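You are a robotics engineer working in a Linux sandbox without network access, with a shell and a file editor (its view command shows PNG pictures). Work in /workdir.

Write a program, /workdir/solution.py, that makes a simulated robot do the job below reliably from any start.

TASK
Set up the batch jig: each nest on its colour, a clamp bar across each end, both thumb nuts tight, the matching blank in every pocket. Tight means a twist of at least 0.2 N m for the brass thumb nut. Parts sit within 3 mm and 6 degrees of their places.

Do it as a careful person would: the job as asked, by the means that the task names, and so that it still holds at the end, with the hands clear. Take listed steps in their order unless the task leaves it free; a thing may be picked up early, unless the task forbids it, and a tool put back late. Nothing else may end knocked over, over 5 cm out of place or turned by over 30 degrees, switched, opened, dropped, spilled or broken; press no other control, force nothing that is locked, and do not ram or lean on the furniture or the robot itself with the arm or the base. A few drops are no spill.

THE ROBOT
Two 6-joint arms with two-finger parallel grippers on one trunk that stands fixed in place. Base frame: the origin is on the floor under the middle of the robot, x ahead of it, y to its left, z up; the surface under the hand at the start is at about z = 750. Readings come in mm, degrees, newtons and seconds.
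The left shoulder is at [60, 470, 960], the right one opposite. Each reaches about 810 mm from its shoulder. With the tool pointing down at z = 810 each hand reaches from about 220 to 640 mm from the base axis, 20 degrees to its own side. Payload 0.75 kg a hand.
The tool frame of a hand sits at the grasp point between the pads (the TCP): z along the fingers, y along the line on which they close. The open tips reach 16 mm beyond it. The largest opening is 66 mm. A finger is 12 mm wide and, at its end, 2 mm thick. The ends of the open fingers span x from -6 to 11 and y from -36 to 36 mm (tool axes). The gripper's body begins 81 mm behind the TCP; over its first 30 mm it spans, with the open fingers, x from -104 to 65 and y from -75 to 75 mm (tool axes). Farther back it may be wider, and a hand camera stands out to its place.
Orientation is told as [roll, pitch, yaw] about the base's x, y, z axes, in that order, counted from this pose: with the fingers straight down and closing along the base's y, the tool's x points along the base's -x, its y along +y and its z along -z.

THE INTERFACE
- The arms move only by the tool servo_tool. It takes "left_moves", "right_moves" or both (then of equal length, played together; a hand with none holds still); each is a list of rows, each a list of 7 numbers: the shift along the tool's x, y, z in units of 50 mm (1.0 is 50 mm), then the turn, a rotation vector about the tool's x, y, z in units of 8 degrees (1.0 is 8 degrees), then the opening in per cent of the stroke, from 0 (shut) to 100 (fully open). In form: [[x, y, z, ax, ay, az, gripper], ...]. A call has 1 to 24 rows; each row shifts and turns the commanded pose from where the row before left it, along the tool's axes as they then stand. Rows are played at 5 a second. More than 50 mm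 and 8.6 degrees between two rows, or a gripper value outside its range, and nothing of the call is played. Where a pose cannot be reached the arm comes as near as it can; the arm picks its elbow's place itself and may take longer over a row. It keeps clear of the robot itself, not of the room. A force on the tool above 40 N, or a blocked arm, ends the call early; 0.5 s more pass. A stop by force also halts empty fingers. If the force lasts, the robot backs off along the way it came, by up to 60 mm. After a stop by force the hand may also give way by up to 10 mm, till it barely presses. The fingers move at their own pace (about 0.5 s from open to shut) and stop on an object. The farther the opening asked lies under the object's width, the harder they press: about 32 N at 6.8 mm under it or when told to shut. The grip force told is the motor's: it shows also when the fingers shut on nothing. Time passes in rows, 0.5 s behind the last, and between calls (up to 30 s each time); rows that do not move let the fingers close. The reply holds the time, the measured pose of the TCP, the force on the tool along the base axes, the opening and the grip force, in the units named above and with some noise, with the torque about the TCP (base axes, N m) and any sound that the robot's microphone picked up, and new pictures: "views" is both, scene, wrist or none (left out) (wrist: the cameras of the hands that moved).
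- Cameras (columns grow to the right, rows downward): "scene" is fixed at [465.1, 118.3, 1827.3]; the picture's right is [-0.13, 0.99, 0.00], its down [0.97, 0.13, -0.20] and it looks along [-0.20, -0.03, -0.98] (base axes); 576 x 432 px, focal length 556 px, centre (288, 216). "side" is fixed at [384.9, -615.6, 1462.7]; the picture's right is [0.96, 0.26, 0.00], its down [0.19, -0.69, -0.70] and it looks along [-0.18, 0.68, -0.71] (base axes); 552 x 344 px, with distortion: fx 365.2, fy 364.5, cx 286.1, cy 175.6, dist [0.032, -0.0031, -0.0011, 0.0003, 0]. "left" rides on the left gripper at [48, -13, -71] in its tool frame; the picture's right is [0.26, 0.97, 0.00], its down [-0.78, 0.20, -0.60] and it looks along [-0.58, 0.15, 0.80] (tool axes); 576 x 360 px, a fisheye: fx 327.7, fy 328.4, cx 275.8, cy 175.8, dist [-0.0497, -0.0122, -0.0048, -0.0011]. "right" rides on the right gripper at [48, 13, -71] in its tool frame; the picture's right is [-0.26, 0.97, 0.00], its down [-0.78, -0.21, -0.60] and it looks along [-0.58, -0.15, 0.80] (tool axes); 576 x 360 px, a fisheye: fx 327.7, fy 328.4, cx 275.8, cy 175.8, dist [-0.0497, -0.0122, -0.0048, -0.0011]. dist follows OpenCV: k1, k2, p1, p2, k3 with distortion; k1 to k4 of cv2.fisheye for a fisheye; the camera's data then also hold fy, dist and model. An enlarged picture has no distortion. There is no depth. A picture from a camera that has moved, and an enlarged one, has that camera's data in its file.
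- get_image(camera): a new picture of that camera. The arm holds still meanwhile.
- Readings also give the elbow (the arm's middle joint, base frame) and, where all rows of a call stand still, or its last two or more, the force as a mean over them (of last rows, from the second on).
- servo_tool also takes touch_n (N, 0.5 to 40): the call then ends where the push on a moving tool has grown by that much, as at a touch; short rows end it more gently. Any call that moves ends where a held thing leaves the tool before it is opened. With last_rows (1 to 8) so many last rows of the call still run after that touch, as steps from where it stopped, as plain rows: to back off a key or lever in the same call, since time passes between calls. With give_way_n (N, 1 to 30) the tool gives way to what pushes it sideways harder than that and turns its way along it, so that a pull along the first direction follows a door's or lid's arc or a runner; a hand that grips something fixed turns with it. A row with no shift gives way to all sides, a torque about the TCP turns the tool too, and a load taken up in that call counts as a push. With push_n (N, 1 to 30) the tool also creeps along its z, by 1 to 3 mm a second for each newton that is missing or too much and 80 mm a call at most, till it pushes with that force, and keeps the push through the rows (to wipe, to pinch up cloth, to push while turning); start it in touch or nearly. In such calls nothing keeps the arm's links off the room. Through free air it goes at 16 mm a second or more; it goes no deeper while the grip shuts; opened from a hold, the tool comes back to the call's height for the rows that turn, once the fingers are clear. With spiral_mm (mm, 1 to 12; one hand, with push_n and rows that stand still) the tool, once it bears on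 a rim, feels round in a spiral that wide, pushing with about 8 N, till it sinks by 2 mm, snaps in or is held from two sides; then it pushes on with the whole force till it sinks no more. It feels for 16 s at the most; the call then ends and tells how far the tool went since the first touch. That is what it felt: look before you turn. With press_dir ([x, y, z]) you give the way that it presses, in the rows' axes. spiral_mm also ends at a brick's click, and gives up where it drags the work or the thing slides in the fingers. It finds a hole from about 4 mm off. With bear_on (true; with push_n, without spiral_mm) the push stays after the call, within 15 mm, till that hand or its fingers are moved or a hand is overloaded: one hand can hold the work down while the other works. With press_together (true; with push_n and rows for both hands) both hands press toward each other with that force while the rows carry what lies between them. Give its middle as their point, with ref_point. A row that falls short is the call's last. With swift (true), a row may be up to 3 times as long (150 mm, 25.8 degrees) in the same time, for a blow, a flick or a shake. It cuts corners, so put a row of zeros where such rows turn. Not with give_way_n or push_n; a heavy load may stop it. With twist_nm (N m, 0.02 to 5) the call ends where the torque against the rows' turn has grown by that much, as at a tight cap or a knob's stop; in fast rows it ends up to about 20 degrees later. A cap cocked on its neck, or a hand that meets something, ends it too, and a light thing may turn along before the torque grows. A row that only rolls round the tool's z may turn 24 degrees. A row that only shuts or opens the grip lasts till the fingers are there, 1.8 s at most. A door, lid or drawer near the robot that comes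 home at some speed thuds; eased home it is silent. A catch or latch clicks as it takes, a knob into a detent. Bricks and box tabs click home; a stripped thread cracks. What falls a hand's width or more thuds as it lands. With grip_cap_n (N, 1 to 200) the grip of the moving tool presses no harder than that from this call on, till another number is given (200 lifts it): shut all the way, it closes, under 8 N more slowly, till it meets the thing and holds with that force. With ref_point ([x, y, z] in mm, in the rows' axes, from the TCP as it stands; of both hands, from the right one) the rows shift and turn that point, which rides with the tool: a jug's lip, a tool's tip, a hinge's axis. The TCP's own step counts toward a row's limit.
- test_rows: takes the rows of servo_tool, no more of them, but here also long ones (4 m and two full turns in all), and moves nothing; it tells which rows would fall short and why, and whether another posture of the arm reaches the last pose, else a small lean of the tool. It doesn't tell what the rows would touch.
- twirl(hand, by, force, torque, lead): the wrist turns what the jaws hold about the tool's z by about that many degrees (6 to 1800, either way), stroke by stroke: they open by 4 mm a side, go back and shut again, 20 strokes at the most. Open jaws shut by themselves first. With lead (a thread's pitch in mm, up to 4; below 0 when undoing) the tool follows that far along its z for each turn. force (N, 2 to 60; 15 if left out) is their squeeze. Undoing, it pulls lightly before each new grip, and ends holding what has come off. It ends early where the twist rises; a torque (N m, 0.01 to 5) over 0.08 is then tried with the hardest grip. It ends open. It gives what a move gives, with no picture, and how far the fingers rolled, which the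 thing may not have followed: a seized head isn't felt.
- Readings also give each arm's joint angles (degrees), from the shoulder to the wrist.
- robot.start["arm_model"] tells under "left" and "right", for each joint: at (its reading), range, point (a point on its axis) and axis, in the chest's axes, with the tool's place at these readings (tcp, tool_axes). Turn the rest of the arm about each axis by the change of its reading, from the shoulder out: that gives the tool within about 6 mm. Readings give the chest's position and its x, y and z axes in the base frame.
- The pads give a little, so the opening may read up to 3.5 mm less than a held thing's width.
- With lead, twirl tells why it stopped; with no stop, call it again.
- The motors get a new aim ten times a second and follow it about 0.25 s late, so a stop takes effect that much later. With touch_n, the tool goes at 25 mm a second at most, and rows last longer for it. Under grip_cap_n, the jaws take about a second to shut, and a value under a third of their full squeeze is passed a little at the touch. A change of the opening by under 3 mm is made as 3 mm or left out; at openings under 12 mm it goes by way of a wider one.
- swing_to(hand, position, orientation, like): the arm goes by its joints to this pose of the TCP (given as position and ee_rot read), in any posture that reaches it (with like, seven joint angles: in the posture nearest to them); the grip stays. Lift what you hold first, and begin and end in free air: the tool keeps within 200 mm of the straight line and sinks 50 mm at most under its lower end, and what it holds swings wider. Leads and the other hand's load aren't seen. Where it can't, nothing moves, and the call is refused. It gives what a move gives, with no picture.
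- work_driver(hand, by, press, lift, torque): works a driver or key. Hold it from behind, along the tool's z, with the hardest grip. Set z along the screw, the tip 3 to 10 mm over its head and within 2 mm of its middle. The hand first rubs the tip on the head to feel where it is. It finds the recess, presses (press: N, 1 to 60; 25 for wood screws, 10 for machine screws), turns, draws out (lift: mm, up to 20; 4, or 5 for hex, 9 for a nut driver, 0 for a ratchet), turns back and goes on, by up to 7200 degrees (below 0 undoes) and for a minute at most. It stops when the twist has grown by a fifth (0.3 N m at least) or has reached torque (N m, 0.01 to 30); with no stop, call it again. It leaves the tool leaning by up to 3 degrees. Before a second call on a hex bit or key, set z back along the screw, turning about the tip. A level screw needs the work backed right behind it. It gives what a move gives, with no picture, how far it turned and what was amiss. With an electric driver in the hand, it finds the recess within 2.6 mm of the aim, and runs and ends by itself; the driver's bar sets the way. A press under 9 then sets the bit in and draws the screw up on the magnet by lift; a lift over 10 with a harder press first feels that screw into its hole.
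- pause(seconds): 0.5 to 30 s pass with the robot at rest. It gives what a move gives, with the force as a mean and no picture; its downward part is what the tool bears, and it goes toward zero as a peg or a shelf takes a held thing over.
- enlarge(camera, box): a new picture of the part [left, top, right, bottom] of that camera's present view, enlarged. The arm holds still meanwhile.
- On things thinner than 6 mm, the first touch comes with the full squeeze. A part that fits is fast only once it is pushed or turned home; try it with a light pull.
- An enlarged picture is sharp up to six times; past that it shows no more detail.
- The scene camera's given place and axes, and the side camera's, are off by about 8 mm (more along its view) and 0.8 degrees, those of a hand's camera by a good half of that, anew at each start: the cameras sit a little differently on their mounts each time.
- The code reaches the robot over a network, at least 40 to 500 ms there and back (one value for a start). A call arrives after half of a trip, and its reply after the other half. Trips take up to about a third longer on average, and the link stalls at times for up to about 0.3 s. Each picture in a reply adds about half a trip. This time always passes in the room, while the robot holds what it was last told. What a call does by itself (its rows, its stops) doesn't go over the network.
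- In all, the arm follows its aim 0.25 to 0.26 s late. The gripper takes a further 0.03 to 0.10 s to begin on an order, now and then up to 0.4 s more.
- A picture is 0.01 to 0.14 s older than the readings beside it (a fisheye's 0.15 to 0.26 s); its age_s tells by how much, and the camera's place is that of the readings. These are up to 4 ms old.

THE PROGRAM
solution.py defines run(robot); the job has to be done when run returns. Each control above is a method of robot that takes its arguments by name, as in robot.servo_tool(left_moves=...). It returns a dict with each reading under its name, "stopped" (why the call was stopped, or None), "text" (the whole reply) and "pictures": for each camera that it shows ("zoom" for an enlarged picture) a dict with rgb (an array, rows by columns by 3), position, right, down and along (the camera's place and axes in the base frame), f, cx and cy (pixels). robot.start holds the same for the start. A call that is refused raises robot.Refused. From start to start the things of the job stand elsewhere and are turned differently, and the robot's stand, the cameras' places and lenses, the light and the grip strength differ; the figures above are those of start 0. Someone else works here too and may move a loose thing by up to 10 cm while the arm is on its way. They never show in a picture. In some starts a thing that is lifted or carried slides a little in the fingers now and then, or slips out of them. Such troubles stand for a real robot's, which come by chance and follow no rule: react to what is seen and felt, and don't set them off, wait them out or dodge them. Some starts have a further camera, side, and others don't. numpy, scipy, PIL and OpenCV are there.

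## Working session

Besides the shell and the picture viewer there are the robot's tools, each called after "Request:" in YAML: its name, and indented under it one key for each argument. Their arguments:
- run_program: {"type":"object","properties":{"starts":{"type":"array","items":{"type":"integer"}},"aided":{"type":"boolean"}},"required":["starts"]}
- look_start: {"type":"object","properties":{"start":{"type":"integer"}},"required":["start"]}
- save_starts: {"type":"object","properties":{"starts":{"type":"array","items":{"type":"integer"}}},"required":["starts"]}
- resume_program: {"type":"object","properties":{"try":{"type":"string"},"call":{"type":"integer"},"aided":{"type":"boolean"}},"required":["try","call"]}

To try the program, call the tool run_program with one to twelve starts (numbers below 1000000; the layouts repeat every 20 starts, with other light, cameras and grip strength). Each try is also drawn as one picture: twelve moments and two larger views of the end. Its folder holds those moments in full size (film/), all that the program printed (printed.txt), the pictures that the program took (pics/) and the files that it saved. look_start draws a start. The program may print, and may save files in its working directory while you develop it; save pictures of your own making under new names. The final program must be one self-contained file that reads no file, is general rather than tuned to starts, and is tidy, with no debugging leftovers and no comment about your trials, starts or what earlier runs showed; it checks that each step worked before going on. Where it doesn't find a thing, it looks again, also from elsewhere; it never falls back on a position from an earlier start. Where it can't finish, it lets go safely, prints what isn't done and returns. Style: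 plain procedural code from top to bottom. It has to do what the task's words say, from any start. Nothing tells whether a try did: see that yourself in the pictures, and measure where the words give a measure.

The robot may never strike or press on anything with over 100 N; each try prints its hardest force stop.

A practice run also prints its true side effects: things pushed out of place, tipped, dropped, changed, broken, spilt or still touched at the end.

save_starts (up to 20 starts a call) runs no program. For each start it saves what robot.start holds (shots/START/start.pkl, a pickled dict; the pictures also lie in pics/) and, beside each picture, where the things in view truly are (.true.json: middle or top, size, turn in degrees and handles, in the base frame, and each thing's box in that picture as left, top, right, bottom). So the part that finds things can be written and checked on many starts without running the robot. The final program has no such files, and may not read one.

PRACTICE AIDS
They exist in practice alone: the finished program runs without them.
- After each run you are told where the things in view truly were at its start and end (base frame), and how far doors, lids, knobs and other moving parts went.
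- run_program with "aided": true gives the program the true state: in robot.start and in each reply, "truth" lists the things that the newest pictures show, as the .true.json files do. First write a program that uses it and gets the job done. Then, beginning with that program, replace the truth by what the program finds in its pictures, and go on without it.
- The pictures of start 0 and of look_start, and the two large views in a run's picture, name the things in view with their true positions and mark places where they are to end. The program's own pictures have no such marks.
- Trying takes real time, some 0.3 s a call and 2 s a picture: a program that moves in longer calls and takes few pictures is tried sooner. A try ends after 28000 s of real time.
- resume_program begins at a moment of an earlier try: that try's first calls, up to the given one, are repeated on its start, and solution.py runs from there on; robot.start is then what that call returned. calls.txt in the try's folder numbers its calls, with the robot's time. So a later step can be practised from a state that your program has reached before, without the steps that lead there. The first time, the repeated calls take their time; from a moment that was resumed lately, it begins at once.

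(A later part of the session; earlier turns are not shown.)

```bash
cd /workdir; cat src/f_survey.py src/g_plan.py
```

```text
# ---------------------------------------------------------------- finding the things

SURE = 0.62     # the score from which a sighting needs no second look


def make_seats():
    """Every place on the jig, in the order of the job; entry: how high its way in begins."""
    seats = [(0 if y else 1, colour + ' nest', shift(0, y, PLATE), STUD - PLATE - 3 * bool(y))
             for colour, y in ROWS.items()]
    for x in (-PIN, PIN):
        seats += [(2, 'bar', shift(x, 0, PLATE + 10) @ turn('z', 90), STUD - PLATE - 10),
                  (3, 'nut', shift(x, 0, PLATE + 20), STUD - PLATE - 20)]
    seats += [(4, name, shift(x, ROWS[colour], PLATE), 10) for name, colour in BLANKS.items() for x in POCKETS]
    return [Record(stage=stage, name=name, pose=pose, entry=entry, part=None, done=False)
            for stage, name, pose, entry in sorted(seats, key=lambda seat: seat[0])]


def scene_view(robot):
    """The fixed camera's picture, with the table pieced together from enlargements."""
    whole = robot.get_image(camera='scene')['pictures']['scene']
    size = np.array(whole['rgb'].shape[1::-1])
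    table = layer(np.array(list(itertools.product(range(170, 700, 10), range(-650, 651, 10)))), TABLE)
    pixels = project(make_view(whole), table)
    low, high, tile = np.maximum(pixels.min(0), 0), np.minimum(pixels.max(0), size), size / 3
    rgb = cv2.resize(whole['rgb'], None, fx=3, fy=3, interpolation=cv2.INTER_CUBIC)
    for corner in itertools.product(*(np.linspace(a, b - t, int(np.ceil((b - a) / t)))
                                      for a, b, t in zip(low, high, tile))):
        if ((pixels > corner) & (pixels < corner + tile)).all(1).sum() > 20:
            box = np.r_[corner, corner + tile].tolist()
            zoom = robot.enlarge(camera='scene', box=box)['pictures']['zoom']
            k = 3 * whole['f'] / zoom['f']
            offset = [3 * whole[c] - 0.5 - k * (zoom[c] - 0.5) for c in ('cx', 'cy')]
            cv2.warpAffine(zoom['rgb'], np.c_[k * np.eye(2), offset], rgb.shape[1::-1], rgb,
                           borderMode=cv2.BORDER_TRANSPARENT)
    return make_view(dict(whole, rgb=rgb, fy=3 * whole['f'], **{c: 3 * whole[c] for c in ('f', 'cx', 'cy')}))


def move_jig(world, pose):
    for thing in [p for p in world.parts if p.seat]:
        thing.pose = pose @ inv(world.jig.pose) @ thing.pose
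    world.jig.pose = pose


def survey_jig(world, view):
    if not any(part.seat for part in world.parts):
        best = sightings(view, 'jig', (200, -400), (700, 400), 4)[0]
        if best.score < 0.4:
            raise Trouble('the jig is not in sight')
        world.jig = Record(name='jig', pose=level(best.pose, TABLE))
        return
    old = world.jig.pose
    starts = sweep(view, 'jig', TABLE, old[:2, 3] - 120, old[:2, 3] + 120,
                   heading(old) + np.arange(-45, 46, 2.5), 2, 8)
    best = max((fit(view, [(s @ inv(old) @ p, b) for p, b in assembly(world)], s, (5, 5, 0.5, 0.2, 0.2, 3))
                for s in [level(old, TABLE)] + starts), key=lambda f: f.share)
    move_jig(world, level(best.pose, TABLE))


def table_sightings(world, view, wanted, low, high, count=40):
    """Sightings of parts that stand on the table; the long ones are found first."""
    long = [name for name in wanted if KINDS[name].symmetry == 180]
    found = [f for name in sorted(set(long)) for f in sightings(view, name, low, high, 5, [world.jig])]
    taken = [world.jig] + choose(found, long, 0.5)
    return found + [f for name in sorted(set(wanted) - set(long))
                    for f in sightings(view, name, low, high, count, taken)]


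def seat_sighting(view, seat, pose, screens):
    """A part in or over its seat, which is at this pose; lie is its pose in the seat's frame."""
    best = max((judge(view, seat.name, pose @ shift(z=z), (1, 1, 1.5, 1, 1, 1.5), screens)
                for z in np.linspace(0, seat.entry, 3)), key=lambda f: f.score)
    best.lie = inv(pose) @ best.pose
    high, askew = {'nut': (12, 5.5), 'seal': (9, 9)}.get(seat.name, (6.5 if seat.name in BLANKS else 3, 5.5))
    if -5 < best.lie[2, 3] < high and norm(best.lie[:2, 3]) < 2.7 and tilt(best.lie) < askew:
        best.seat = seat
    return best


def explained(world, view, name, pose):
    """Whether the line of sight through this pose meets a known part of the same colour."""
    foot = cast(view.pose[:3, 3], middle(name, pose), TABLE)
    return hidden(view, foot[None], [body for part in world.parts for body in bodies(part.name, part.pose)
                                     if KINDS[part.name].paint[0][0] == KINDS[name].paint[0][0]])[0]


def come_to_rest(view, seen, props, screens):
    """Put a sighting flat on the table, unless it shows better propped up by the things of this height map."""
    points = outline_points(bodies(seen.name, seen.pose))
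    flat = judge(view, seen.name, settled(seen.name, seen.pose, view.pose[:3, 3]), (3, 3, 0.7, 0.2, 0.2, 5), screens)
    propped = headroom(props, layer(points[:, :2], TABLE + 1)) < 0 and points[:, 2].min() > TABLE - 4
    return seen if propped and seen.score > flat.score + 0.05 else flat


def stray_sightings(world, view, name, low, high):
    """Sightings of a part that may have fallen: any way up, on the table, on the jig or in a seat."""
    screens, taken, levels = assembly(world), [world.jig] + world.parts, TABLE + np.array([0, 14, 26, 38])
    exact, wide = height_map(world, 0), height_map(world, 20)
    found = [f for z in levels for f in sightings(view, name, low, high, 3, taken, z, [5] * 6, screens)]
    spots = np.array(list(itertools.product(*(np.arange(a + 22, b + 22, 45) for a, b in zip(low, high)), levels)))
    fallen = [f for spot in spots if headroom(wide, spot[None]) < 8
              for rest in KINDS[name].rests[1:] for f in slant_sweep(view, name, rest, spot, 23)
              if headroom(exact, middle(name, f.pose)[None]) > 0 and not explained(world, view, name, f.pose)]
    found += [judge(view, name, f.pose, [5] * 6, screens) for f in sorted(fallen, key=lambda f: -f.score)[:20]]
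    found = [come_to_rest(view, f, exact, screens) for f in found if f.score > 0.3]
    core = 0.75 * KINDS[name].solids[0].corners + 0.25 * middle(name, np.eye(4))
    found = [f for f in found for points in [apply(f.pose, core)]
             if headroom(exact, points) > -8 and headroom(wide, points) < 18
             and (points[:, 0].mean() < far_edge(world) or points[:, 2].min() < TABLE + 11)
             and not explained(world, view, name, f.pose)]
    for seat in world.seats:
        pose = world.jig.pose @ seat.pose
        if seat.name == name and not seat.part and (low < pose[:2, 3]).all() and (pose[:2, 3] < high).all():
            found.append(seat_sighting(view, seat, pose, screens))
            found[-1].score += 0.03
    return found


def look_closer(world, spot, missing):
    """What a hand's camera sees round a spot on the table. It sees better than the fixed one."""
    for arm in sorted(world.arms, key=lambda arm: norm(shoulder(arm.side) - spot)):
        for q in viewing_postures(world, arm, spot, 1):
            park_arms(world, but=arm)
            if not arm.held:
                set_gap(arm, 70)
            travel(world, arm, q, 45)
            view = past_hand(arm, hand_view(arm))
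            low, high = spot[:2] - 90, np.minimum(spot[:2] + 90, [far_edge(world) + 25, np.inf])
            found = table_sightings(world, view, missing, low, high, 10)
            for name in sorted(set(missing) & world.handled):
                found += stray_sightings(world, view, name, low, high)
            for f in found:
                shown = in_sight(view, project(view, outline_points(bodies(f.name, f.pose)))).mean()
                f.score += 0.1 if shown > 0.75 or KINDS[f.name].symmetry == 180 else -0.2
            return found
    return []


def take_seat(world, part, seat):
    part.pose = world.jig.pose @ seat.pose @ shift(z=seat.entry if seat.name == 'nut' else 0)
    part.seat, seat.part, seat.done = seat, part, seat.name not in ('nut', 'seal')


def is_astray(pose):
    return tilt(pose) > 7 or pose[2, 3] > TABLE + 7


def list_parts(world, known, chosen):
    """Make the chosen sightings the loose parts, and stretch the job's bounds round them."""
    world.parts = list(known)
    for f in chosen:
        astray = is_astray(f.pose)
        world.parts.append(Record(name=f.name, pose=f.pose if astray else level(f.pose, TABLE),
                                  seat=None, astray=astray))
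    if not world.handled:
        sure = [world.jig] + [f for f in chosen if f.score > SURE]
        corners = outline_points([body for thing in sure for body in bodies(thing.name, thing.pose)])
        world.bounds = corners[:, :2].min(0) + 3, corners[:, :2].max(0) - 3


def spots_to_search(world, traces, doubtful):
    """Where a part was last, where one may have been seen, and then all of the job's ground."""
    (_, right), (_, left) = world.bounds
    grid = [np.array([far_edge(world) - back, y, TABLE])
            for y in np.arange(right - 30, left + 90, 120) for back in (50, 175)]
    start = (traces + [world.jig.pose[:3, 3]])[0]
    return [s for s in traces + doubtful + sorted(grid, key=lambda s: norm(s - start))
            if right - 160 < s[1] < left + 160]


def survey(world):
    """Find the jig and the loose parts anew; look for the doubtful ones from close by."""
    park_arms(world)
    view = scene_view(world.robot)
    survey_jig(world, view)
    wanted, held = [seat.name for seat in world.seats if not seat.part], [a.held for a in world.arms if a.held]
    for part in held:
        wanted.remove(part.name)
        part.pose = shift(z=TABLE)
    known = [part for part in world.parts if part.seat] + held
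    before = [part for part in world.parts if not any(part is other for other in known)]
    found = table_sightings(world, view, wanted, np.array([170, -650]), np.array([far_edge(world) + 25, 650]))
    for f in found:
        if any(apart(f.pose, pose) < 25 for pose in world.misled):
            f.score = min(f.score, SURE)
    list_parts(world, known, choose(found, wanted, 0.3))
    for arm in world.arms:
        if not arm.calibrated:
            calibrate(world, arm)
    looked = []
    while len(sure := choose(found, wanted, SURE)) < len(wanted):
        missing = [name for name in wanted if wanted.count(name) > [f.name for f in sure].count(name)]
        traces = [np.r_[p.pose[:2, 3], TABLE] for p in before if p.name in missing
                  and not any(f.name == p.name and apart(f.pose, p.pose) < 15 for f in sure)]
        doubtful = [f.pose[:3, 3] for f in choose(found, wanted, 0.3) if f.score <= SURE and tilt(f.pose) < 7]
        spot = next((s for s in spots_to_search(world, traces, doubtful)
                     if all(norm((s - t)[:2]) > 45 for t in looked)), None)
        if spot is None:
            break
        looked.append(spot)
        list_parts(world, known, sure)
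        found = [f for f in found if f.score > SURE or norm((f.pose[:3, 3] - spot)[:2]) > 45]
        found += look_closer(world, spot, missing)
    chosen = choose(found, wanted, 0.52)
    list_parts(world, known, chosen)
    for f, part in zip(chosen, world.parts[len(known):]):
        if f.seat:
            take_seat(world, part, f.seat)


# ---------------------------------------------------------------- choosing arm and grip

HOVER = 42.0
LEANS = (0, 8, -8, 16, -16, 23, -23, 29, -29, 35, 40)
STEEP = (45, -45, 90, -90, 135, -135, 180, 270, -270)       # for fallen parts; 270: by their ends
SPARE = 14.0    # how much wider than a part the fingers open
# A hand that is canted sideways tips the part into line as it shuts; a part that is turned
# over with the hand eased off its lean tips the rest of the way as it is set down.
CANTS = [shift(z=2) @ turn('x', angle) for angle in (10, -10)]
EASES = [shift(z=12) @ turn('y', angle) @ shift(z=-12) for angle in (10, -10)]


def grip_pose(name, lean, offset):
    """The tool's pose in the frame of a part that it grips, leaning about the closing line.
    A nut is taken on the tool's axis, the rest in the middle of the pads. A hexagon that
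    lies on a flat can only be taken across its corners."""
    if lean in STEEP:
        height, roll = (KINDS[name].height / 2, 90) if abs(lean) > 180 else (12.5 + 2 * np.cos(np.radians(lean)), 0)
        return (turn('z', 30 * (name == 'hexagon')) @ shift(z=height) @ turn('y', -lean) @ DOWN
                @ turn('z', roll) @ shift(-PAD, 0, -10.5))
    height = KINDS[name].pinch + 5 * abs(np.sin(np.radians(lean))) + 2 * np.cos(np.radians(lean))
    return (shift(offset if lean >= 0 else -offset, 0, height) @ turn('y', -lean) @ DOWN
            @ shift(0 if name == 'nut' else -PAD, 0, -14))


def strain(q):
    """How awkward a posture is: a stretched arm, a straight or a twisted wrist."""
    return ((max(0, 42 - q[2]) / 20) ** 2 + (max(0, q[1] - 60) / 4) ** 2 + (max(0, 40 - abs(q[4])) / 18) ** 2
            + (q[3] / 110) ** 2 + 0.5 * (q[4] < 0) + (q[5] / 450) ** 2 + (max(0, abs(q[5]) - 150) / 15) ** 2)


def stances(world, name, pose, gap, without, leans=LEANS, lift=0.0, skews=(), spare=0):
    """For each arm and grip, the best way to have the hand on a part that lies at this pose,
    or within spare of it; skews: how the hand may be off the grip, if it has to."""
    maps = [height_map(world, margin, without) for margin in (2 + spare, 6, 12)]
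    points, table = hand_points(gap), {}
    for arm, lean, offset in itertools.product(world.arms, leans, KINDS[name].offsets):
        grip, options = grip_pose(name, lean, offset), []
        if norm(shoulder(arm.side)[:2] - pose[:2, 3]) > 645 + 3.5 * abs(lean) - offset:
            continue
        for way, take in itertools.product(alike(name, pose), [grip] + [skew @ grip for skew in skews]):
            tool = shift(z=lift) @ way @ take
            if tool[2, 2] < -0.6 and abs(tool[2, 1]) < 0.45:
                cost = 20 * tool[2, 1] ** 2 + 0.3 * (take is not grip)
                options += [(cost + strain(q) + world.doubt * world.dice.random(), way, take, tool, q)
                            for q in postures(arm, tool)
                            if q[1] < 66 - spare / 2 and q[2] > 22 + spare and abs(q[4]) > 14 + spare]
        for cost, way, take, tool, q in sorted(options, key=lambda option: option[0]):
            key, hand = (arm.name, lean, offset), apply(tool, points)
            if key in table and table[key].cost < cost:
                break
            high = [h for h in postures(arm, shift(z=HOVER + 18 + 5 * spare) @ tool) if abs(h - q).max() < 45]
            if high and headroom(maps[0], hand) > 0 and (room := off_stand(arm, q, points)) > spare:
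                cost += 1.5 * (room < 5) + sum(p for p, m in zip((1.0, 0.3), maps[1:]) if headroom(m, hand) < 0)
                if key not in table or cost < table[key].cost:
                    table[key] = Record(arm=arm, key=key, cost=cost, pose=way, grip=grip, take=take, joints=q, gap=gap)
    return table


def release_height(world, seat):
    """A nest next to a seated one is let go above it, and slides down its pins."""
    beside = [s for s in world.seats if s.part and 'nest' in s.name and apart(s.pose, seat.pose) < 50]
    return 10.5 if 'nest' in seat.name and beside else seat.entry - 0.5 if seat.name == 'nut' else 0.0


def seat_stances(world, seat):
    return stances(world, seat.name, world.jig.pose @ seat.pose, KINDS[seat.name].width + 5, [],
                   lift=release_height(world, seat))


def part_stances(world, part, pose=None):
    """Stances for a part at another pose, or where it lies; if it is hemmed in, with a narrower opening."""
    leans, skews = LEANS, CANTS if pose is None and part.pose[0, 3] < STAND_EDGE + 90 else ()
    if part.astray and tilt(part.pose) > 45:
        leans, skews = STEEP, [*skews, *EASES]
    width = KINDS[part.name].width
    if pose is not None:
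        return stances(world, part.name, pose, width + SPARE, [part], leans, skews=skews, spare=3)
    return (stances(world, part.name, part.pose, width + SPARE, [part], leans, skews=skews)
            or stances(world, part.name, part.pose, width + 5, [part], leans, skews=skews))


def best_move(start, end, care):
    """The cheapest grip that serves at both ends; care weighs the end."""
    moves = [Record(cost=start[key].cost + care * (end[key].cost + min(abs(key[1]) / 32, 1.3) ** 2
                                                   + (key[2] / 36) ** 2), start=start[key], end=end[key])
             for key in start if key in end]
    return min(moves, key=lambda move: move.cost, default=Record(cost=np.inf))


def stretch(name, pose):
    """How far the wrist that is worse off has to reach for a part; a hand leans along a long one."""
    leans = (-120, 120) if KINDS[name].symmetry == 180 else (0,)
    return max(min(norm((shoulder(side) - apply(pose, np.array([lean, 0, 0])))[:2]) for lean in leans)
               for side in (1, -1))


def free_spots(world, part, count, rest=np.eye(4), beyond=0):
    """Bare places among the job's things, those that both arms reach best first.
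    A part on its side may roll, and is kept away from the table's near edge."""
    heights, (low, high), rolls = height_map(world, 12, [part]), world.bounds, 45 < tilt(rest) < 135
    points, spots = outline_points(bodies(part.name, shift(z=0.5) @ rest)), []
    symmetry, low = (360, low + [30, 0]) if rolls else (KINDS[part.name].symmetry, low)
    angles = range(0, symmetry or 1, 45 if symmetry in (90, 360) else 15 if symmetry == 180 else 30)
    places = [(shift(x, y, TABLE) @ turn('z', angle), angle) for angle in angles
              for x in np.arange(low[0], high[0], 12) for y in np.arange(low[1], high[1], 12)]
    for pose, angle in sorted(places, key=lambda place: stretch(part.name, place[0])):
        body = apply(pose, points)
        if ((body[:, :2] > low).all() and (body[:, :2] < high).all() and headroom(heights, body) > 0
                and stretch(part.name, pose) > beyond
                and all(a != angle or apart(other, pose) > 35 for other, a in spots)):
            spots.append((pose, angle))
            if len(spots) == count:
                break
    return [pose @ rest for pose, _ in spots]


def route(world, part, start, ends, rest=np.eye(4)):
    """The first move of a part on its way to one of the ends, which are (seat, stances):
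    straight there, or to a spot on the table from which another grip takes it on."""
    best = min((Record(move=best_move(start, end, 2), part=part, seat=seat) for seat, end in ends),
               key=lambda step: step.move.cost)
    best.cost = best.move.cost
    if best.cost > 3 + 3 * part.astray:
        for spot in free_spots(world, part, 48 if part.astray or KINDS[part.name].height < 20 else 20, rest):
            between = part_stances(world, part, spot)
            first = best_move(start, between, 0.5)
            cost = 2.5 + first.cost + min(best_move(between, end, 2).cost for _, end in ends)
            if cost < best.cost and norm(to_six(inv(part.pose) @ nearest_alike(part.name, spot, part.pose))) > 12:
                best = Record(cost=cost, move=first, part=part, seat=None)
    return best


def route_to_table(world, part, beyond=0, goal=0):
    """The first move toward lying on a bare place; goal counts the ways to lie, from upright on."""
    rests = KINDS[part.name].rests[goal:goal + 1 + part.astray]
    ends = [(None, part_stances(world, part, spot)) for spot in free_spots(world, part, 24, rests[0], beyond)]
    return route(world, part, part_stances(world, part), ends or [(None, {})], rests[-1])


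def possible_steps(world, seats):
    """Moves in the order in which they are preferred: to stand a fallen part up again, to fill
    the hardest seat, and to make room where parts pass from one arm to the other."""
    loose = [part for part in world.parts if not part.seat]
    yield from (route_to_table(world, part) for part in loose if part.astray)
    yield from (route_to_table(world, part, goal=1) for part in loose if part.name == 'nut' and tilt(part.pose) > 135)
    ends = sorted(((seat, seat_stances(world, seat)) for seat in seats),
                  key=lambda end: -best_move(end[1], end[1], 2).cost)
    for seat, end in ends:
        options = [(part, part_stances(world, part)) for part in loose
                   if part.name == seat.name and not part.astray and end]
        for part, start in sorted(options, key=lambda option: best_move(option[1], end, 2).cost):
            yield route(world, part, start, [(seat, end)])
    if any(part.name == seat.name for part in loose for seat in seats):
        yield from (route_to_table(world, part, 700) for part in sorted(loose, key=lambda p: stretch(p.name, p.pose))
                    if stretch(part.name, part.pose) < 660)


def plan(world, seats):
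    for step in possible_steps(world, seats):
        if step.cost < np.inf:
            return step
    raise Trouble('no %s can be found and brought to its place' % seats[0].name)
```

```bash
cd /workdir; cat src/h_handle.py src/i_seat.py src/j_job.py
```

```text
# ---------------------------------------------------------------- taking and putting down

def locate(world, arm, part):
    """Find a loose part under the hand; tells whether it still lies where it was thought to."""
    view, old, screens = past_hand(arm, hand_view(arm)), part.pose, assembly(world)
    if part.astray:
        found = [judge(view, part.name, shift(x, y) @ old, [3] * 6, screens, 6)
                 for x, y in itertools.product((-5, 0, 5), repeat=2)]
        found = [come_to_rest(view, f, height_map(world, 0, [part]), screens) for f in found]
    else:
        others = [p for p in world.parts if p is not part and not p.seat]
        play = (3, 3, 1, 0.5, 0.5, 3) if KINDS[part.name].symmetry == 180 else (3, 3, 0.7, 0.15, 0.15, 3)
        found = [judge(view, part.name, f.pose @ rest, play) for rest in KINDS[part.name].rests[::2]
                 for f in sightings(view, part.name, old[:2, 3] - 20, old[:2, 3] + 20, 3, others)]
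    best = max(found, key=lambda f: f.score, default=None)
    if not best or best.score < (0.5 if part.name == 'nut' and not part.astray else 0.42):
        raise Trouble('the %s is not where it was' % part.name)
    part.pose, part.astray = nearest_alike(part.name, best.pose, old), is_astray(best.pose)
    moved = to_six(inv(old) @ part.pose)
    return norm(moved[:3]) < 8 and norm(moved[3:]) < 10


def overlook(arm, grip):
    """The posture over a grip; a hand that has its camera underneath draws back to see the part."""
    over = raised(arm, grip, HOVER)
    pose = tool_pose(arm, over)
    back = postures(arm, pose @ shift(20, 0, -20)) if pose[2, 0] < -0.55 else []
    return next((q for q in back if abs(q - over).max() < 30 and off_stand(arm, q, hand_points(arm.gap)) > 3), over)


def grips(arm, name, astray=False):
    return (-8 if astray else -3) < arm.gap - KINDS[name].width < 4.5


def pick(world, part, stance):
    """Lift a part; gives False, with the hand empty, if it has been moved."""
    arm = stance.arm
    park_arms(world, but=arm)
    set_gap(arm, stance.gap)
    part.pose = stance.pose
    world.misled.append(part.pose)
    travel(world, arm, overlook(arm, stance.joints))
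    if not locate(world, arm, part):
        return False
    tool = part.pose @ stance.take
    depth = outline_points(bodies(part.name, part.pose))[:, 2].max() - apply(tool, hand_points(0))[:, 2].min()
    approach(arm, shift(z=min(depth + 4, 30)) @ tool, 1.3)
    if lower(arm, tool) > 3:
        raise Trouble('something is in the way of the fingers at the %s' % part.name)
    world.handled.add(part.name)
    set_gap(arm, 0)
    if not grips(arm, part.name, part.astray):
        set_gap(arm, stance.gap)
        raise Trouble('the fingers missed the %s' % part.name)
    miss = (inv(tool) @ tool_pose(arm))[:3, 3] * [1, 0, 1]
    world.misled.pop()
    arm.held, arm.origin = part, stance
    arm.hold = arm.taken = shift(*-miss) @ inv(stance.grip)
    rise(arm, HOVER)
    return True


def measure_hold(world, arm, view):
    """How the part sits in the fingers, unless something on the jig hides it. It has slid or swung
    between the pads only if that explains the picture clearly better than the way it was taken."""
    name, tool = arm.held.name, view.pose @ inv(arm.mount)
    if not grips(arm, name):
        raise Trouble('the %s has slipped' % name)
    if hidden(view, outline_points(bodies(name, tool @ arm.hold)), assembly(world)).mean() > 0.2:
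        return

    def attempt(hold, play):
        return fit(view, bodies(name, tool @ hold), tool @ hold, play, fingers(tool, arm.gap))

    best = attempt(arm.taken, (1, 0.4, 1.5, 0.5, 0.5, 0.5))
    if best.share < 0.8:
        slides = [attempt(shift(PAD + x, 0, 14 + z) @ turn('y', a) @ shift(-PAD, 0, -14) @ arm.taken,
                          (2, 0.5, 2, 0.7, 3, 0.7))
                  for x, z, a in itertools.product((-3, 3), (-3, 1, 5), (-7, 0, 7))]
        gains = [min(1, f.count / (best.count + 1)) * (f.share - 0.3) - (best.share - 0.3) for f in slides]
        if max(gains) > 0.15:
            best = slides[np.argmax(gains)]
            arm.taken = inv(tool) @ best.pose
    if best.share < 0.4:
        raise Trouble('the %s does not show in the fingers' % name)
    arm.hold = inv(tool) @ best.pose


def let_go(arm, spare):
    """Open, and leave the part where it is."""
    part = arm.held
    part.pose, arm.held = tool_pose(arm) @ arm.hold, None
    set_gap(arm, arm.gap + 1 + spare)
    rise(arm, HOVER)


def put_down(world, stance):
    """Set the held part on a bare place; the table straightens one that has swung in the fingers."""
    arm, part, tool = stance.arm, stance.arm.held, stance.pose @ stance.take
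    travel(world, arm, raised(arm, stance.joints, HOVER))
    approach(arm, shift(z=12) @ tool, 3)
    for z in (3, -2, -5):
        if lower(arm, shift(z=z) @ tool) > 1.5:
            break
    if tool_pose(arm)[2, 3] > tool[2, 3] + 11:
        raise Trouble('something lies where the %s was to go' % part.name)
    let_go(arm, SPARE - 4)
    part.astray = tilt(stance.pose) > 45
    part.pose = stance.pose if part.astray else level(part.pose, TABLE)


def set_aside(world, arm):
    """Get rid of the held part, so that it can be taken anew; failing a better spot, where it was."""
    name, key = arm.held.name, arm.origin.key
    options = (stances(world, name, spot, KINDS[name].width + SPARE, [arm.held], key[1:2]).get(key)
               for rest in KINDS[name].rests for spot in free_spots(world, arm.held, 40, rest))
    park_arms(world, but=arm)
    put_down(world, next(filter(None, options), arm.origin))


# ---------------------------------------------------------------- seating

def sight_jig(world, view):
    seen = find_jig(world, view, 0)
    if seen.share < 0.6:
        seen = max(seen, find_jig(world, view, 20), key=lambda f: f.share)
    if seen.share < 0.45:
        raise Trouble('the jig is not where it was')
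    move_jig(world, seen.pose)


def seat_pose(world, view, seat):
    """Where the seat is by this picture. A pocket goes with its nest, which has some play."""
    sight_jig(world, view)
    pose = world.jig.pose @ seat.pose
    if seat.name not in BLANKS:
        return pose
    nest = next(s for s in world.seats if 'nest' in s.name and abs(s.pose[1, 3] - seat.pose[1, 3]) < 1)
    drawn = world.jig.pose @ nest.pose
    seen = fit(view, bodies(nest.name, drawn), drawn, (0.6, 0.6, 0.3, 0.1, 0.1, 0.4), assembly(world, nest.part), 2)
    return seen.pose @ inv(drawn) @ pose


def aim(world, arm, seat, like):
    """The tool's pose that has the held part in its seat, by a new picture."""
    view = hand_view(arm)
    measure_hold(world, arm, view)
    return nearest_alike(seat.name, seat_pose(world, past_hand(arm, view), seat), like) @ inv(arm.hold)


def sideways(arm, tool):
    """How far the held part's corners are from lying straight over their places."""
    corners = KINDS[arm.held.name].solids[0].corners
    foot = corners[corners[:, 2] <= corners[:, 2].min()]
    return norm((apply(tool_pose(arm) @ arm.hold, foot) - apply(tool @ arm.hold, foot))[:, :2], axis=1).max()


def line_up(world, arm, seat, like, nudge):
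    """Bring the held part to just over its way in; gives the tool's pose in the seat."""
    tolerance, over = 0.7 if seat.name in BLANKS else 1.0, 8 if seat.name == 'nut' else 4.5
    tool = aim(world, arm, seat, like) @ nudge
    for attempt in range(4):
        if tool_pose(arm)[2, 3] < tool[2, 3] + seat.entry + 2:
            rise(arm, 12)
        approach(arm, shift(z=seat.entry + over) @ tool, 1.5 * tolerance)
        tool = aim(world, arm, seat, like) @ nudge
        if sideways(arm, tool) < tolerance * (1 + 0.3 * attempt):
            break
    return tool


def look_in_seat(world, arm, seat, part):
    view = past_hand(arm, hand_view(arm))
    seen = seat_sighting(view, seat, seat_pose(world, view, seat), assembly(world, part))
    if seen.score < 0.4 or not seen.seat:
        raise Trouble('the %s does not sit in its place' % part.name)
    return seen


def feel_for_pocket(arm, tool):
    """Rub a blank that has caught on the rim round till it sinks; gives the tool's new goal."""
    play_rows(arm, [[0.0] * 7] * 3, push_n=4, spiral_mm=3, press_dir=(-tool_pose(arm)[2, :3]).tolist())
    return shift(*(tool_pose(arm) - tool)[:2, 3]) @ tool


def slide_home(arm, seat, tool, rest):
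    """Lower the part step by step; tells whether it got down without catching."""
    steps = np.arange(seat.entry - 4, rest, -4 if seat.name in BLANKS else -8)
    return all(lower(arm, shift(z=z) @ tool) < 2.7 for z in steps) and lower(arm, shift(z=rest - 1.5) @ tool) < 5.2


def twist_home(arm):
    """A seal sits tight in its pocket: press it down while it is turned to and fro."""
    up = tool_pose(arm)[2, :3]
    rows = [[0, 0, 0, *(way * up / 2).tolist(), 0] for way in (1, 1, -1, -1, -1, -1, 1, 1) * 2]
    play_rows(arm, rows, push_n=14, press_dir=(-up).tolist(), ref_point=middle('seal', arm.hold).tolist())


def push_in(arm, seat, tool):
    """Bring a blank down its pocket; gives how high over the bottom it stays."""
    if not slide_home(arm, seat, tool, 0) and lower(arm, shift(z=2) @ tool) > 4.5:
        tool = feel_for_pocket(arm, tool)
        lower(arm, shift(z=2) @ tool)
    if seat.name == 'seal' and tool_pose(arm)[2, 3] < tool[2, 3] + 8.5:
        twist_home(arm)
    return lower(arm, shift(z=-1.5) @ shift(*(tool_pose(arm) - tool)[:2, 3]) @ tool) - 1.5


def rolled(arm, q, roll):
    """The posture with the last joint at this angle, counted in the sense that tightens."""
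    return np.r_[q[:5], roll * arm.side]


def start_nut(world, arm, seat, tool):
    """Set the nut on the tip of its stud and give it a turn. Tells whether it then stands straight
    on the thread; if not, it is turned back, so that it can be lifted off."""
    lower(arm, shift(z=seat.entry + 2) @ tool)
    if lower(arm, shift(z=seat.entry - 3.5) @ tool) < 1:
        lower(arm, shift(z=seat.entry - 6.5) @ tool)
    roll = arm.aim[5] * arm.side
    swing(arm, rolled(arm, arm.aim, min(roll + 45, 170)))
    view = hand_view(arm)
    place = seat_pose(world, past_hand(arm, view), seat)
    seen = max((fit(view, bodies('nut', pose), pose, (1.5, 1.5, 1.5, 3, 3, 0.1), fingers(tool_pose(arm), arm.gap))
                for pose in (place @ shift(z=seat.entry - 1), tool_pose(arm) @ arm.hold)), key=lambda f: f.share)
    lie = inv(place) @ seen.pose
    if norm(lie[:2, 3]) < 1.8 and tilt(lie) < 5:
        return True
    swing(arm, rolled(arm, arm.aim, max(roll - 20, -170)))
    return False


def insert(world, stance, seat):
    """Put the held part in its seat; a nut is started on the tip of its stud."""
    arm, part, rest = stance.arm, stance.arm.held, release_height(world, seat)
    travel(world, arm, raised(arm, stance.joints, HOVER + seat.entry - rest - 6))
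    for x, y in ((0, 0), (0, 0), (0.6, 0.3), (-0.6, -0.3)):
        tool = line_up(world, arm, seat, stance.pose, shift(x, y))
        if part.name == 'nut':
            entered = start_nut(world, arm, seat, tool)
        elif part.name in BLANKS:
            high = push_in(arm, seat, tool)
            entered = high < (7 if part.name == 'seal' else 5)
        else:
            entered = slide_home(arm, seat, tool, rest)
        if entered:
            break
        rise(arm, seat.entry + 10 + tool[2, 3] - tool_pose(arm)[2, 3])
    else:
        raise Trouble('the %s does not go into its place' % part.name)
    let_go(arm, 6)
    seen = look_in_seat(world, arm, seat, part)
    take_seat(world, part, seat)
    if part.name == 'seal':
        seat.done = high < 1.2 and sits_flat(seen)


def sits_flat(seen):
    return seen.lie[2, 3] < 4.5 and tilt(seen.lie) < 2.8


def hover_over(world, seat, opening, leans):
    """Bring the hand that has to lean least over a part on the jig; gives its stance."""
    options = stances(world, seat.name, seat.part.pose, opening, [seat.part], leans)
    if not options:
        raise Trouble('no hand reaches the %s on the jig' % seat.name)
    stance = min(options.values(), key=lambda option: option.cost + abs(option.key[1]) / 4)
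    park_arms(world, but=stance.arm)
    set_gap(stance.arm, opening)
    travel(world, stance.arm, raised(stance.arm, stance.joints, HOVER))
    return stance


def press_seal(world, seat):
    """Take a seal that may stand high or askew in its pocket anew, and twist it home."""
    stance = hover_over(world, seat, KINDS['seal'].width + 9, LEANS)
    arm = stance.arm
    seen = look_in_seat(world, arm, seat, seat.part)
    for _ in range(3):
        pocket = nearest_alike('seal', seen.pose @ inv(seen.lie), stance.pose)
        tool = shift(z=max(seen.lie[2, 3], 0) + 1) @ pocket @ stance.grip
        approach(arm, shift(z=16) @ tool, 1.3)
        if lower(arm, tool) > 4:
            raise Trouble('something is in the way of the fingers at the seal')
        set_gap(arm, 0)
        arm.hold = inv(stance.grip)
        twist_home(arm)
        set_gap(arm, stance.gap)
        rise(arm, HOVER)
        seen = look_in_seat(world, arm, seat, seat.part)
        if sits_flat(seen):
            break
    if seen.lie[2, 3] > 6 or tilt(seen.lie) > 5.5:
        raise Trouble('the seal does not go home')
    seat.done = True


# ---------------------------------------------------------------- tightening

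PITCH = 1.25
TIGHT = 0.3    # N m as read, which includes the friction of the wrist


def free_rolls(world, stance, nut):
    """The longest stretch through which the hand can roll on the nut."""
    arm, heights = stance.arm, height_map(world, 3, [nut])
    points, runs = hand_points(KINDS['nut'].width + SPARE), [[]]
    for roll in range(-160, 161, 10):
        tool = shift(z=-7) @ tool_pose(arm, rolled(arm, stance.joints, roll))
        if abs(tool[2, 1]) < 0.2 and headroom(heights, apply(tool, points)) > 0:
            runs[-1].append(roll)
        else:
            runs.append([])
    longest = max(runs, key=len)
    if len(longest) < 4:
        raise Trouble('there is no room to turn the nut')
    return longest[0], longest[-1]


def take_nut(arm, goal, roll):
    """Open, roll back, come onto the nut again if the hand has strayed, and shut."""
    set_gap(arm, KINDS['nut'].width + SPARE)
    swing(arm, rolled(arm, arm.joints + arm.sag, roll))
    if norm((tool_pose(arm) - tool_pose(arm, goal))[:3, 3] * [1, 1, 0.7]) > 1.8:
        approach(arm, tool_pose(arm, rolled(arm, goal, roll)))
        swing(arm, arm.joints + arm.sag)
    set_gap(arm, 0)
    if not grips(arm, 'nut'):
        raise Trouble('the fingers missed the nut on its stud')


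def twist(arm):
    return -arm.moment @ tool_pose(arm)[:3, 2]


def wrench(arm):
    """Turn on in small steps, till the twist is well over TIGHT or the pads slip; gives the hardest."""
    start, twists = arm.aim, [0.0]
    while len(twists) < 12 and sum(t > TIGHT for t in twists) < 4 and max(twists) < 1.5 * TIGHT and grips(arm, 'nut'):
        swing(arm, rolled(arm, start, start[5] * arm.side + 3.5 * len(twists)))
        twists.append(twist(arm))
    return max(twists)


def tighten(world, seat):
    """Run the nut down stroke by stroke, then twist it tight. A hand that has to lean to reach
    the nut rubs on it as it rolls, so more twist is needed to tell that the nut is down."""
    nut, stance = seat.part, hover_over(world, seat, KINDS['nut'].width + SPARE, range(-21, 22, 3))
    arm, (first, last) = stance.arm, free_rolls(world, stance, nut)
    height = np.clip(look_in_seat(world, arm, seat, nut).lie[2, 3], 0, seat.entry)
    home = nearest_alike('nut', world.jig.pose @ seat.pose, stance.pose) @ stance.grip
    count, snug = int(np.ceil((last - first) / 13.4)), 0.15 + abs(stance.key[1]) / 150
    turned, twists = 0.0, [0.0]
    while twists[-1] < TIGHT and sum(t > 0.8 * TIGHT for t in twists) < 3:
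        if turned > 10 * 360 or len(twists) > 12:
            raise Trouble('the nut does not get tight')
        goal = posture(arm, shift(z=max(height - PITCH * turned / 360, 0)) @ home, stance.joints)
        if twists[-1] < 0.15:
            take_nut(arm, goal, first)
            stopped = play_rows(arm, [[0, 0, 0, 0, 0, (last - first) / count / 8, 0]] * count, twist_nm=snug)
            turned += arm.joints[5] * arm.side - first
            if not stopped and twist(arm) < snug + 0.05:
                continue
        take_nut(arm, goal, (first + last) / 2 - 15)
        twists.append(wrench(arm))
    set_gap(arm, KINDS['nut'].width + SPARE)
    rise(arm, HOVER)
    travel(world, arm, raised(arm, stance.joints, HOVER))
    if look_in_seat(world, arm, seat, nut).lie[2, 3] > 4.7:
        raise Trouble('the nut binds before it is down on the bar')
    nut.pose, seat.done = world.jig.pose @ seat.pose, True


# ---------------------------------------------------------------- the job

def work(world):
    """Fill the seats in their order."""
    while not all(seat.done for seat in world.seats):
        waiting = [seat for seat in world.seats if not seat.done]
        waiting = [seat for seat in waiting if seat.stage == waiting[0].stage]
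        begun = [seat for seat in waiting if seat.part]
        if begun:
            (tighten if begun[0].name == 'nut' else press_seal)(world, begun[0])
            continue
        step = plan(world, waiting)
        world.moves += 1
        if world.moves > 70:
            raise Trouble('the parts do not get to their places')
        if not pick(world, step.part, step.move.start):
            continue
        if step.seat:
            insert(world, step.move.end, step.seat)
        else:
            put_down(world, step.move.end)


def inspect(world):
    """Look the filled jig over from above; a blank that does not show has to be found again."""
    spot = world.jig.pose[:3, 3]
    arm = min(world.arms, key=lambda arm: norm(shoulder(arm.side) - spot))
    doubted = [seat for seat in world.seats if seat.name in BLANKS]
    park_arms(world, but=arm)
    set_gap(arm, 70)
    for q in viewing_postures(world, arm, spot, 3):
        travel(world, arm, q, 45)
        view = past_hand(arm, hand_view(arm))
        sight_jig(world, view)
        seen = [seat_sighting(view, seat, seat.part.pose, assembly(world, seat.part)) for seat in doubted]
        doubted = [seat for seat, f in zip(doubted, seen) if f.score < 0.4 or not f.seat]
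        if not doubted:
            return
    for seat in doubted:
        seat.part.seat, seat.part, seat.done = None, None, False
    raise Trouble('the %s has left its pocket' % doubted[0].name)


def clear_hands(world):
    """Lift the hands away from whatever they were at, and note what has slipped from them."""
    for arm in world.arms:
        command(arm, world.robot.pause, seconds=0.5)
        low = tool_pose(arm)[2, 3] < TABLE + 90
        if arm.held and not grips(arm, arm.held.name, arm.held.astray):
            arm.held.pose, arm.held = tool_pose(arm) @ arm.hold, None
        elif low and not arm.held and arm.gap < 30:
            set_gap(arm, arm.gap + 8)
        if low:
            rise(arm, HOVER)


def empty_hands(world):
    for arm in world.arms:
        if arm.held:
            set_aside(world, arm)


def tidy_up(world, *steps):
    for step in steps:
        try:
            step(world)
        except Trouble as reason:
            print('While tidying up:', reason)


def finish(world):
    """Work through the job. After a setback the hands are freed and the table is looked over
    again, with more doubt and other choices each time that it comes at the same step."""
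    setbacks = []
    while setbacks.count(sum(seat.done for seat in world.seats)) < 10 and len(setbacks) < 30:
        try:
            tidy_up(world, clear_hands, empty_hands, clear_hands)
            survey(world)
            empty_hands(world)
            work(world)
            inspect(world)
            break
        except Trouble as reason:
            print('Looking again:', reason)
            setbacks.append(sum(seat.done for seat in world.seats))
            world.doubt = min(0.3 * setbacks.count(setbacks[-1]), 1.5)
    tidy_up(world, clear_hands, empty_hands, park_arms)
    undone = [seat.name for seat in world.seats if not seat.done]
    print('Not done: ' + ', '.join(undone) if undone else 'The jig is set up.')


def run(robot):
    world = Record(robot=robot, arms=[make_arm(robot, 'left', -1), make_arm(robot, 'right', 1)],
                   jig=None, parts=[], seats=make_seats(), bounds=None, handled=set(), misled=[],
                   moves=0, doubt=0, dice=np.random.default_rng(0))
    finish(world)
```

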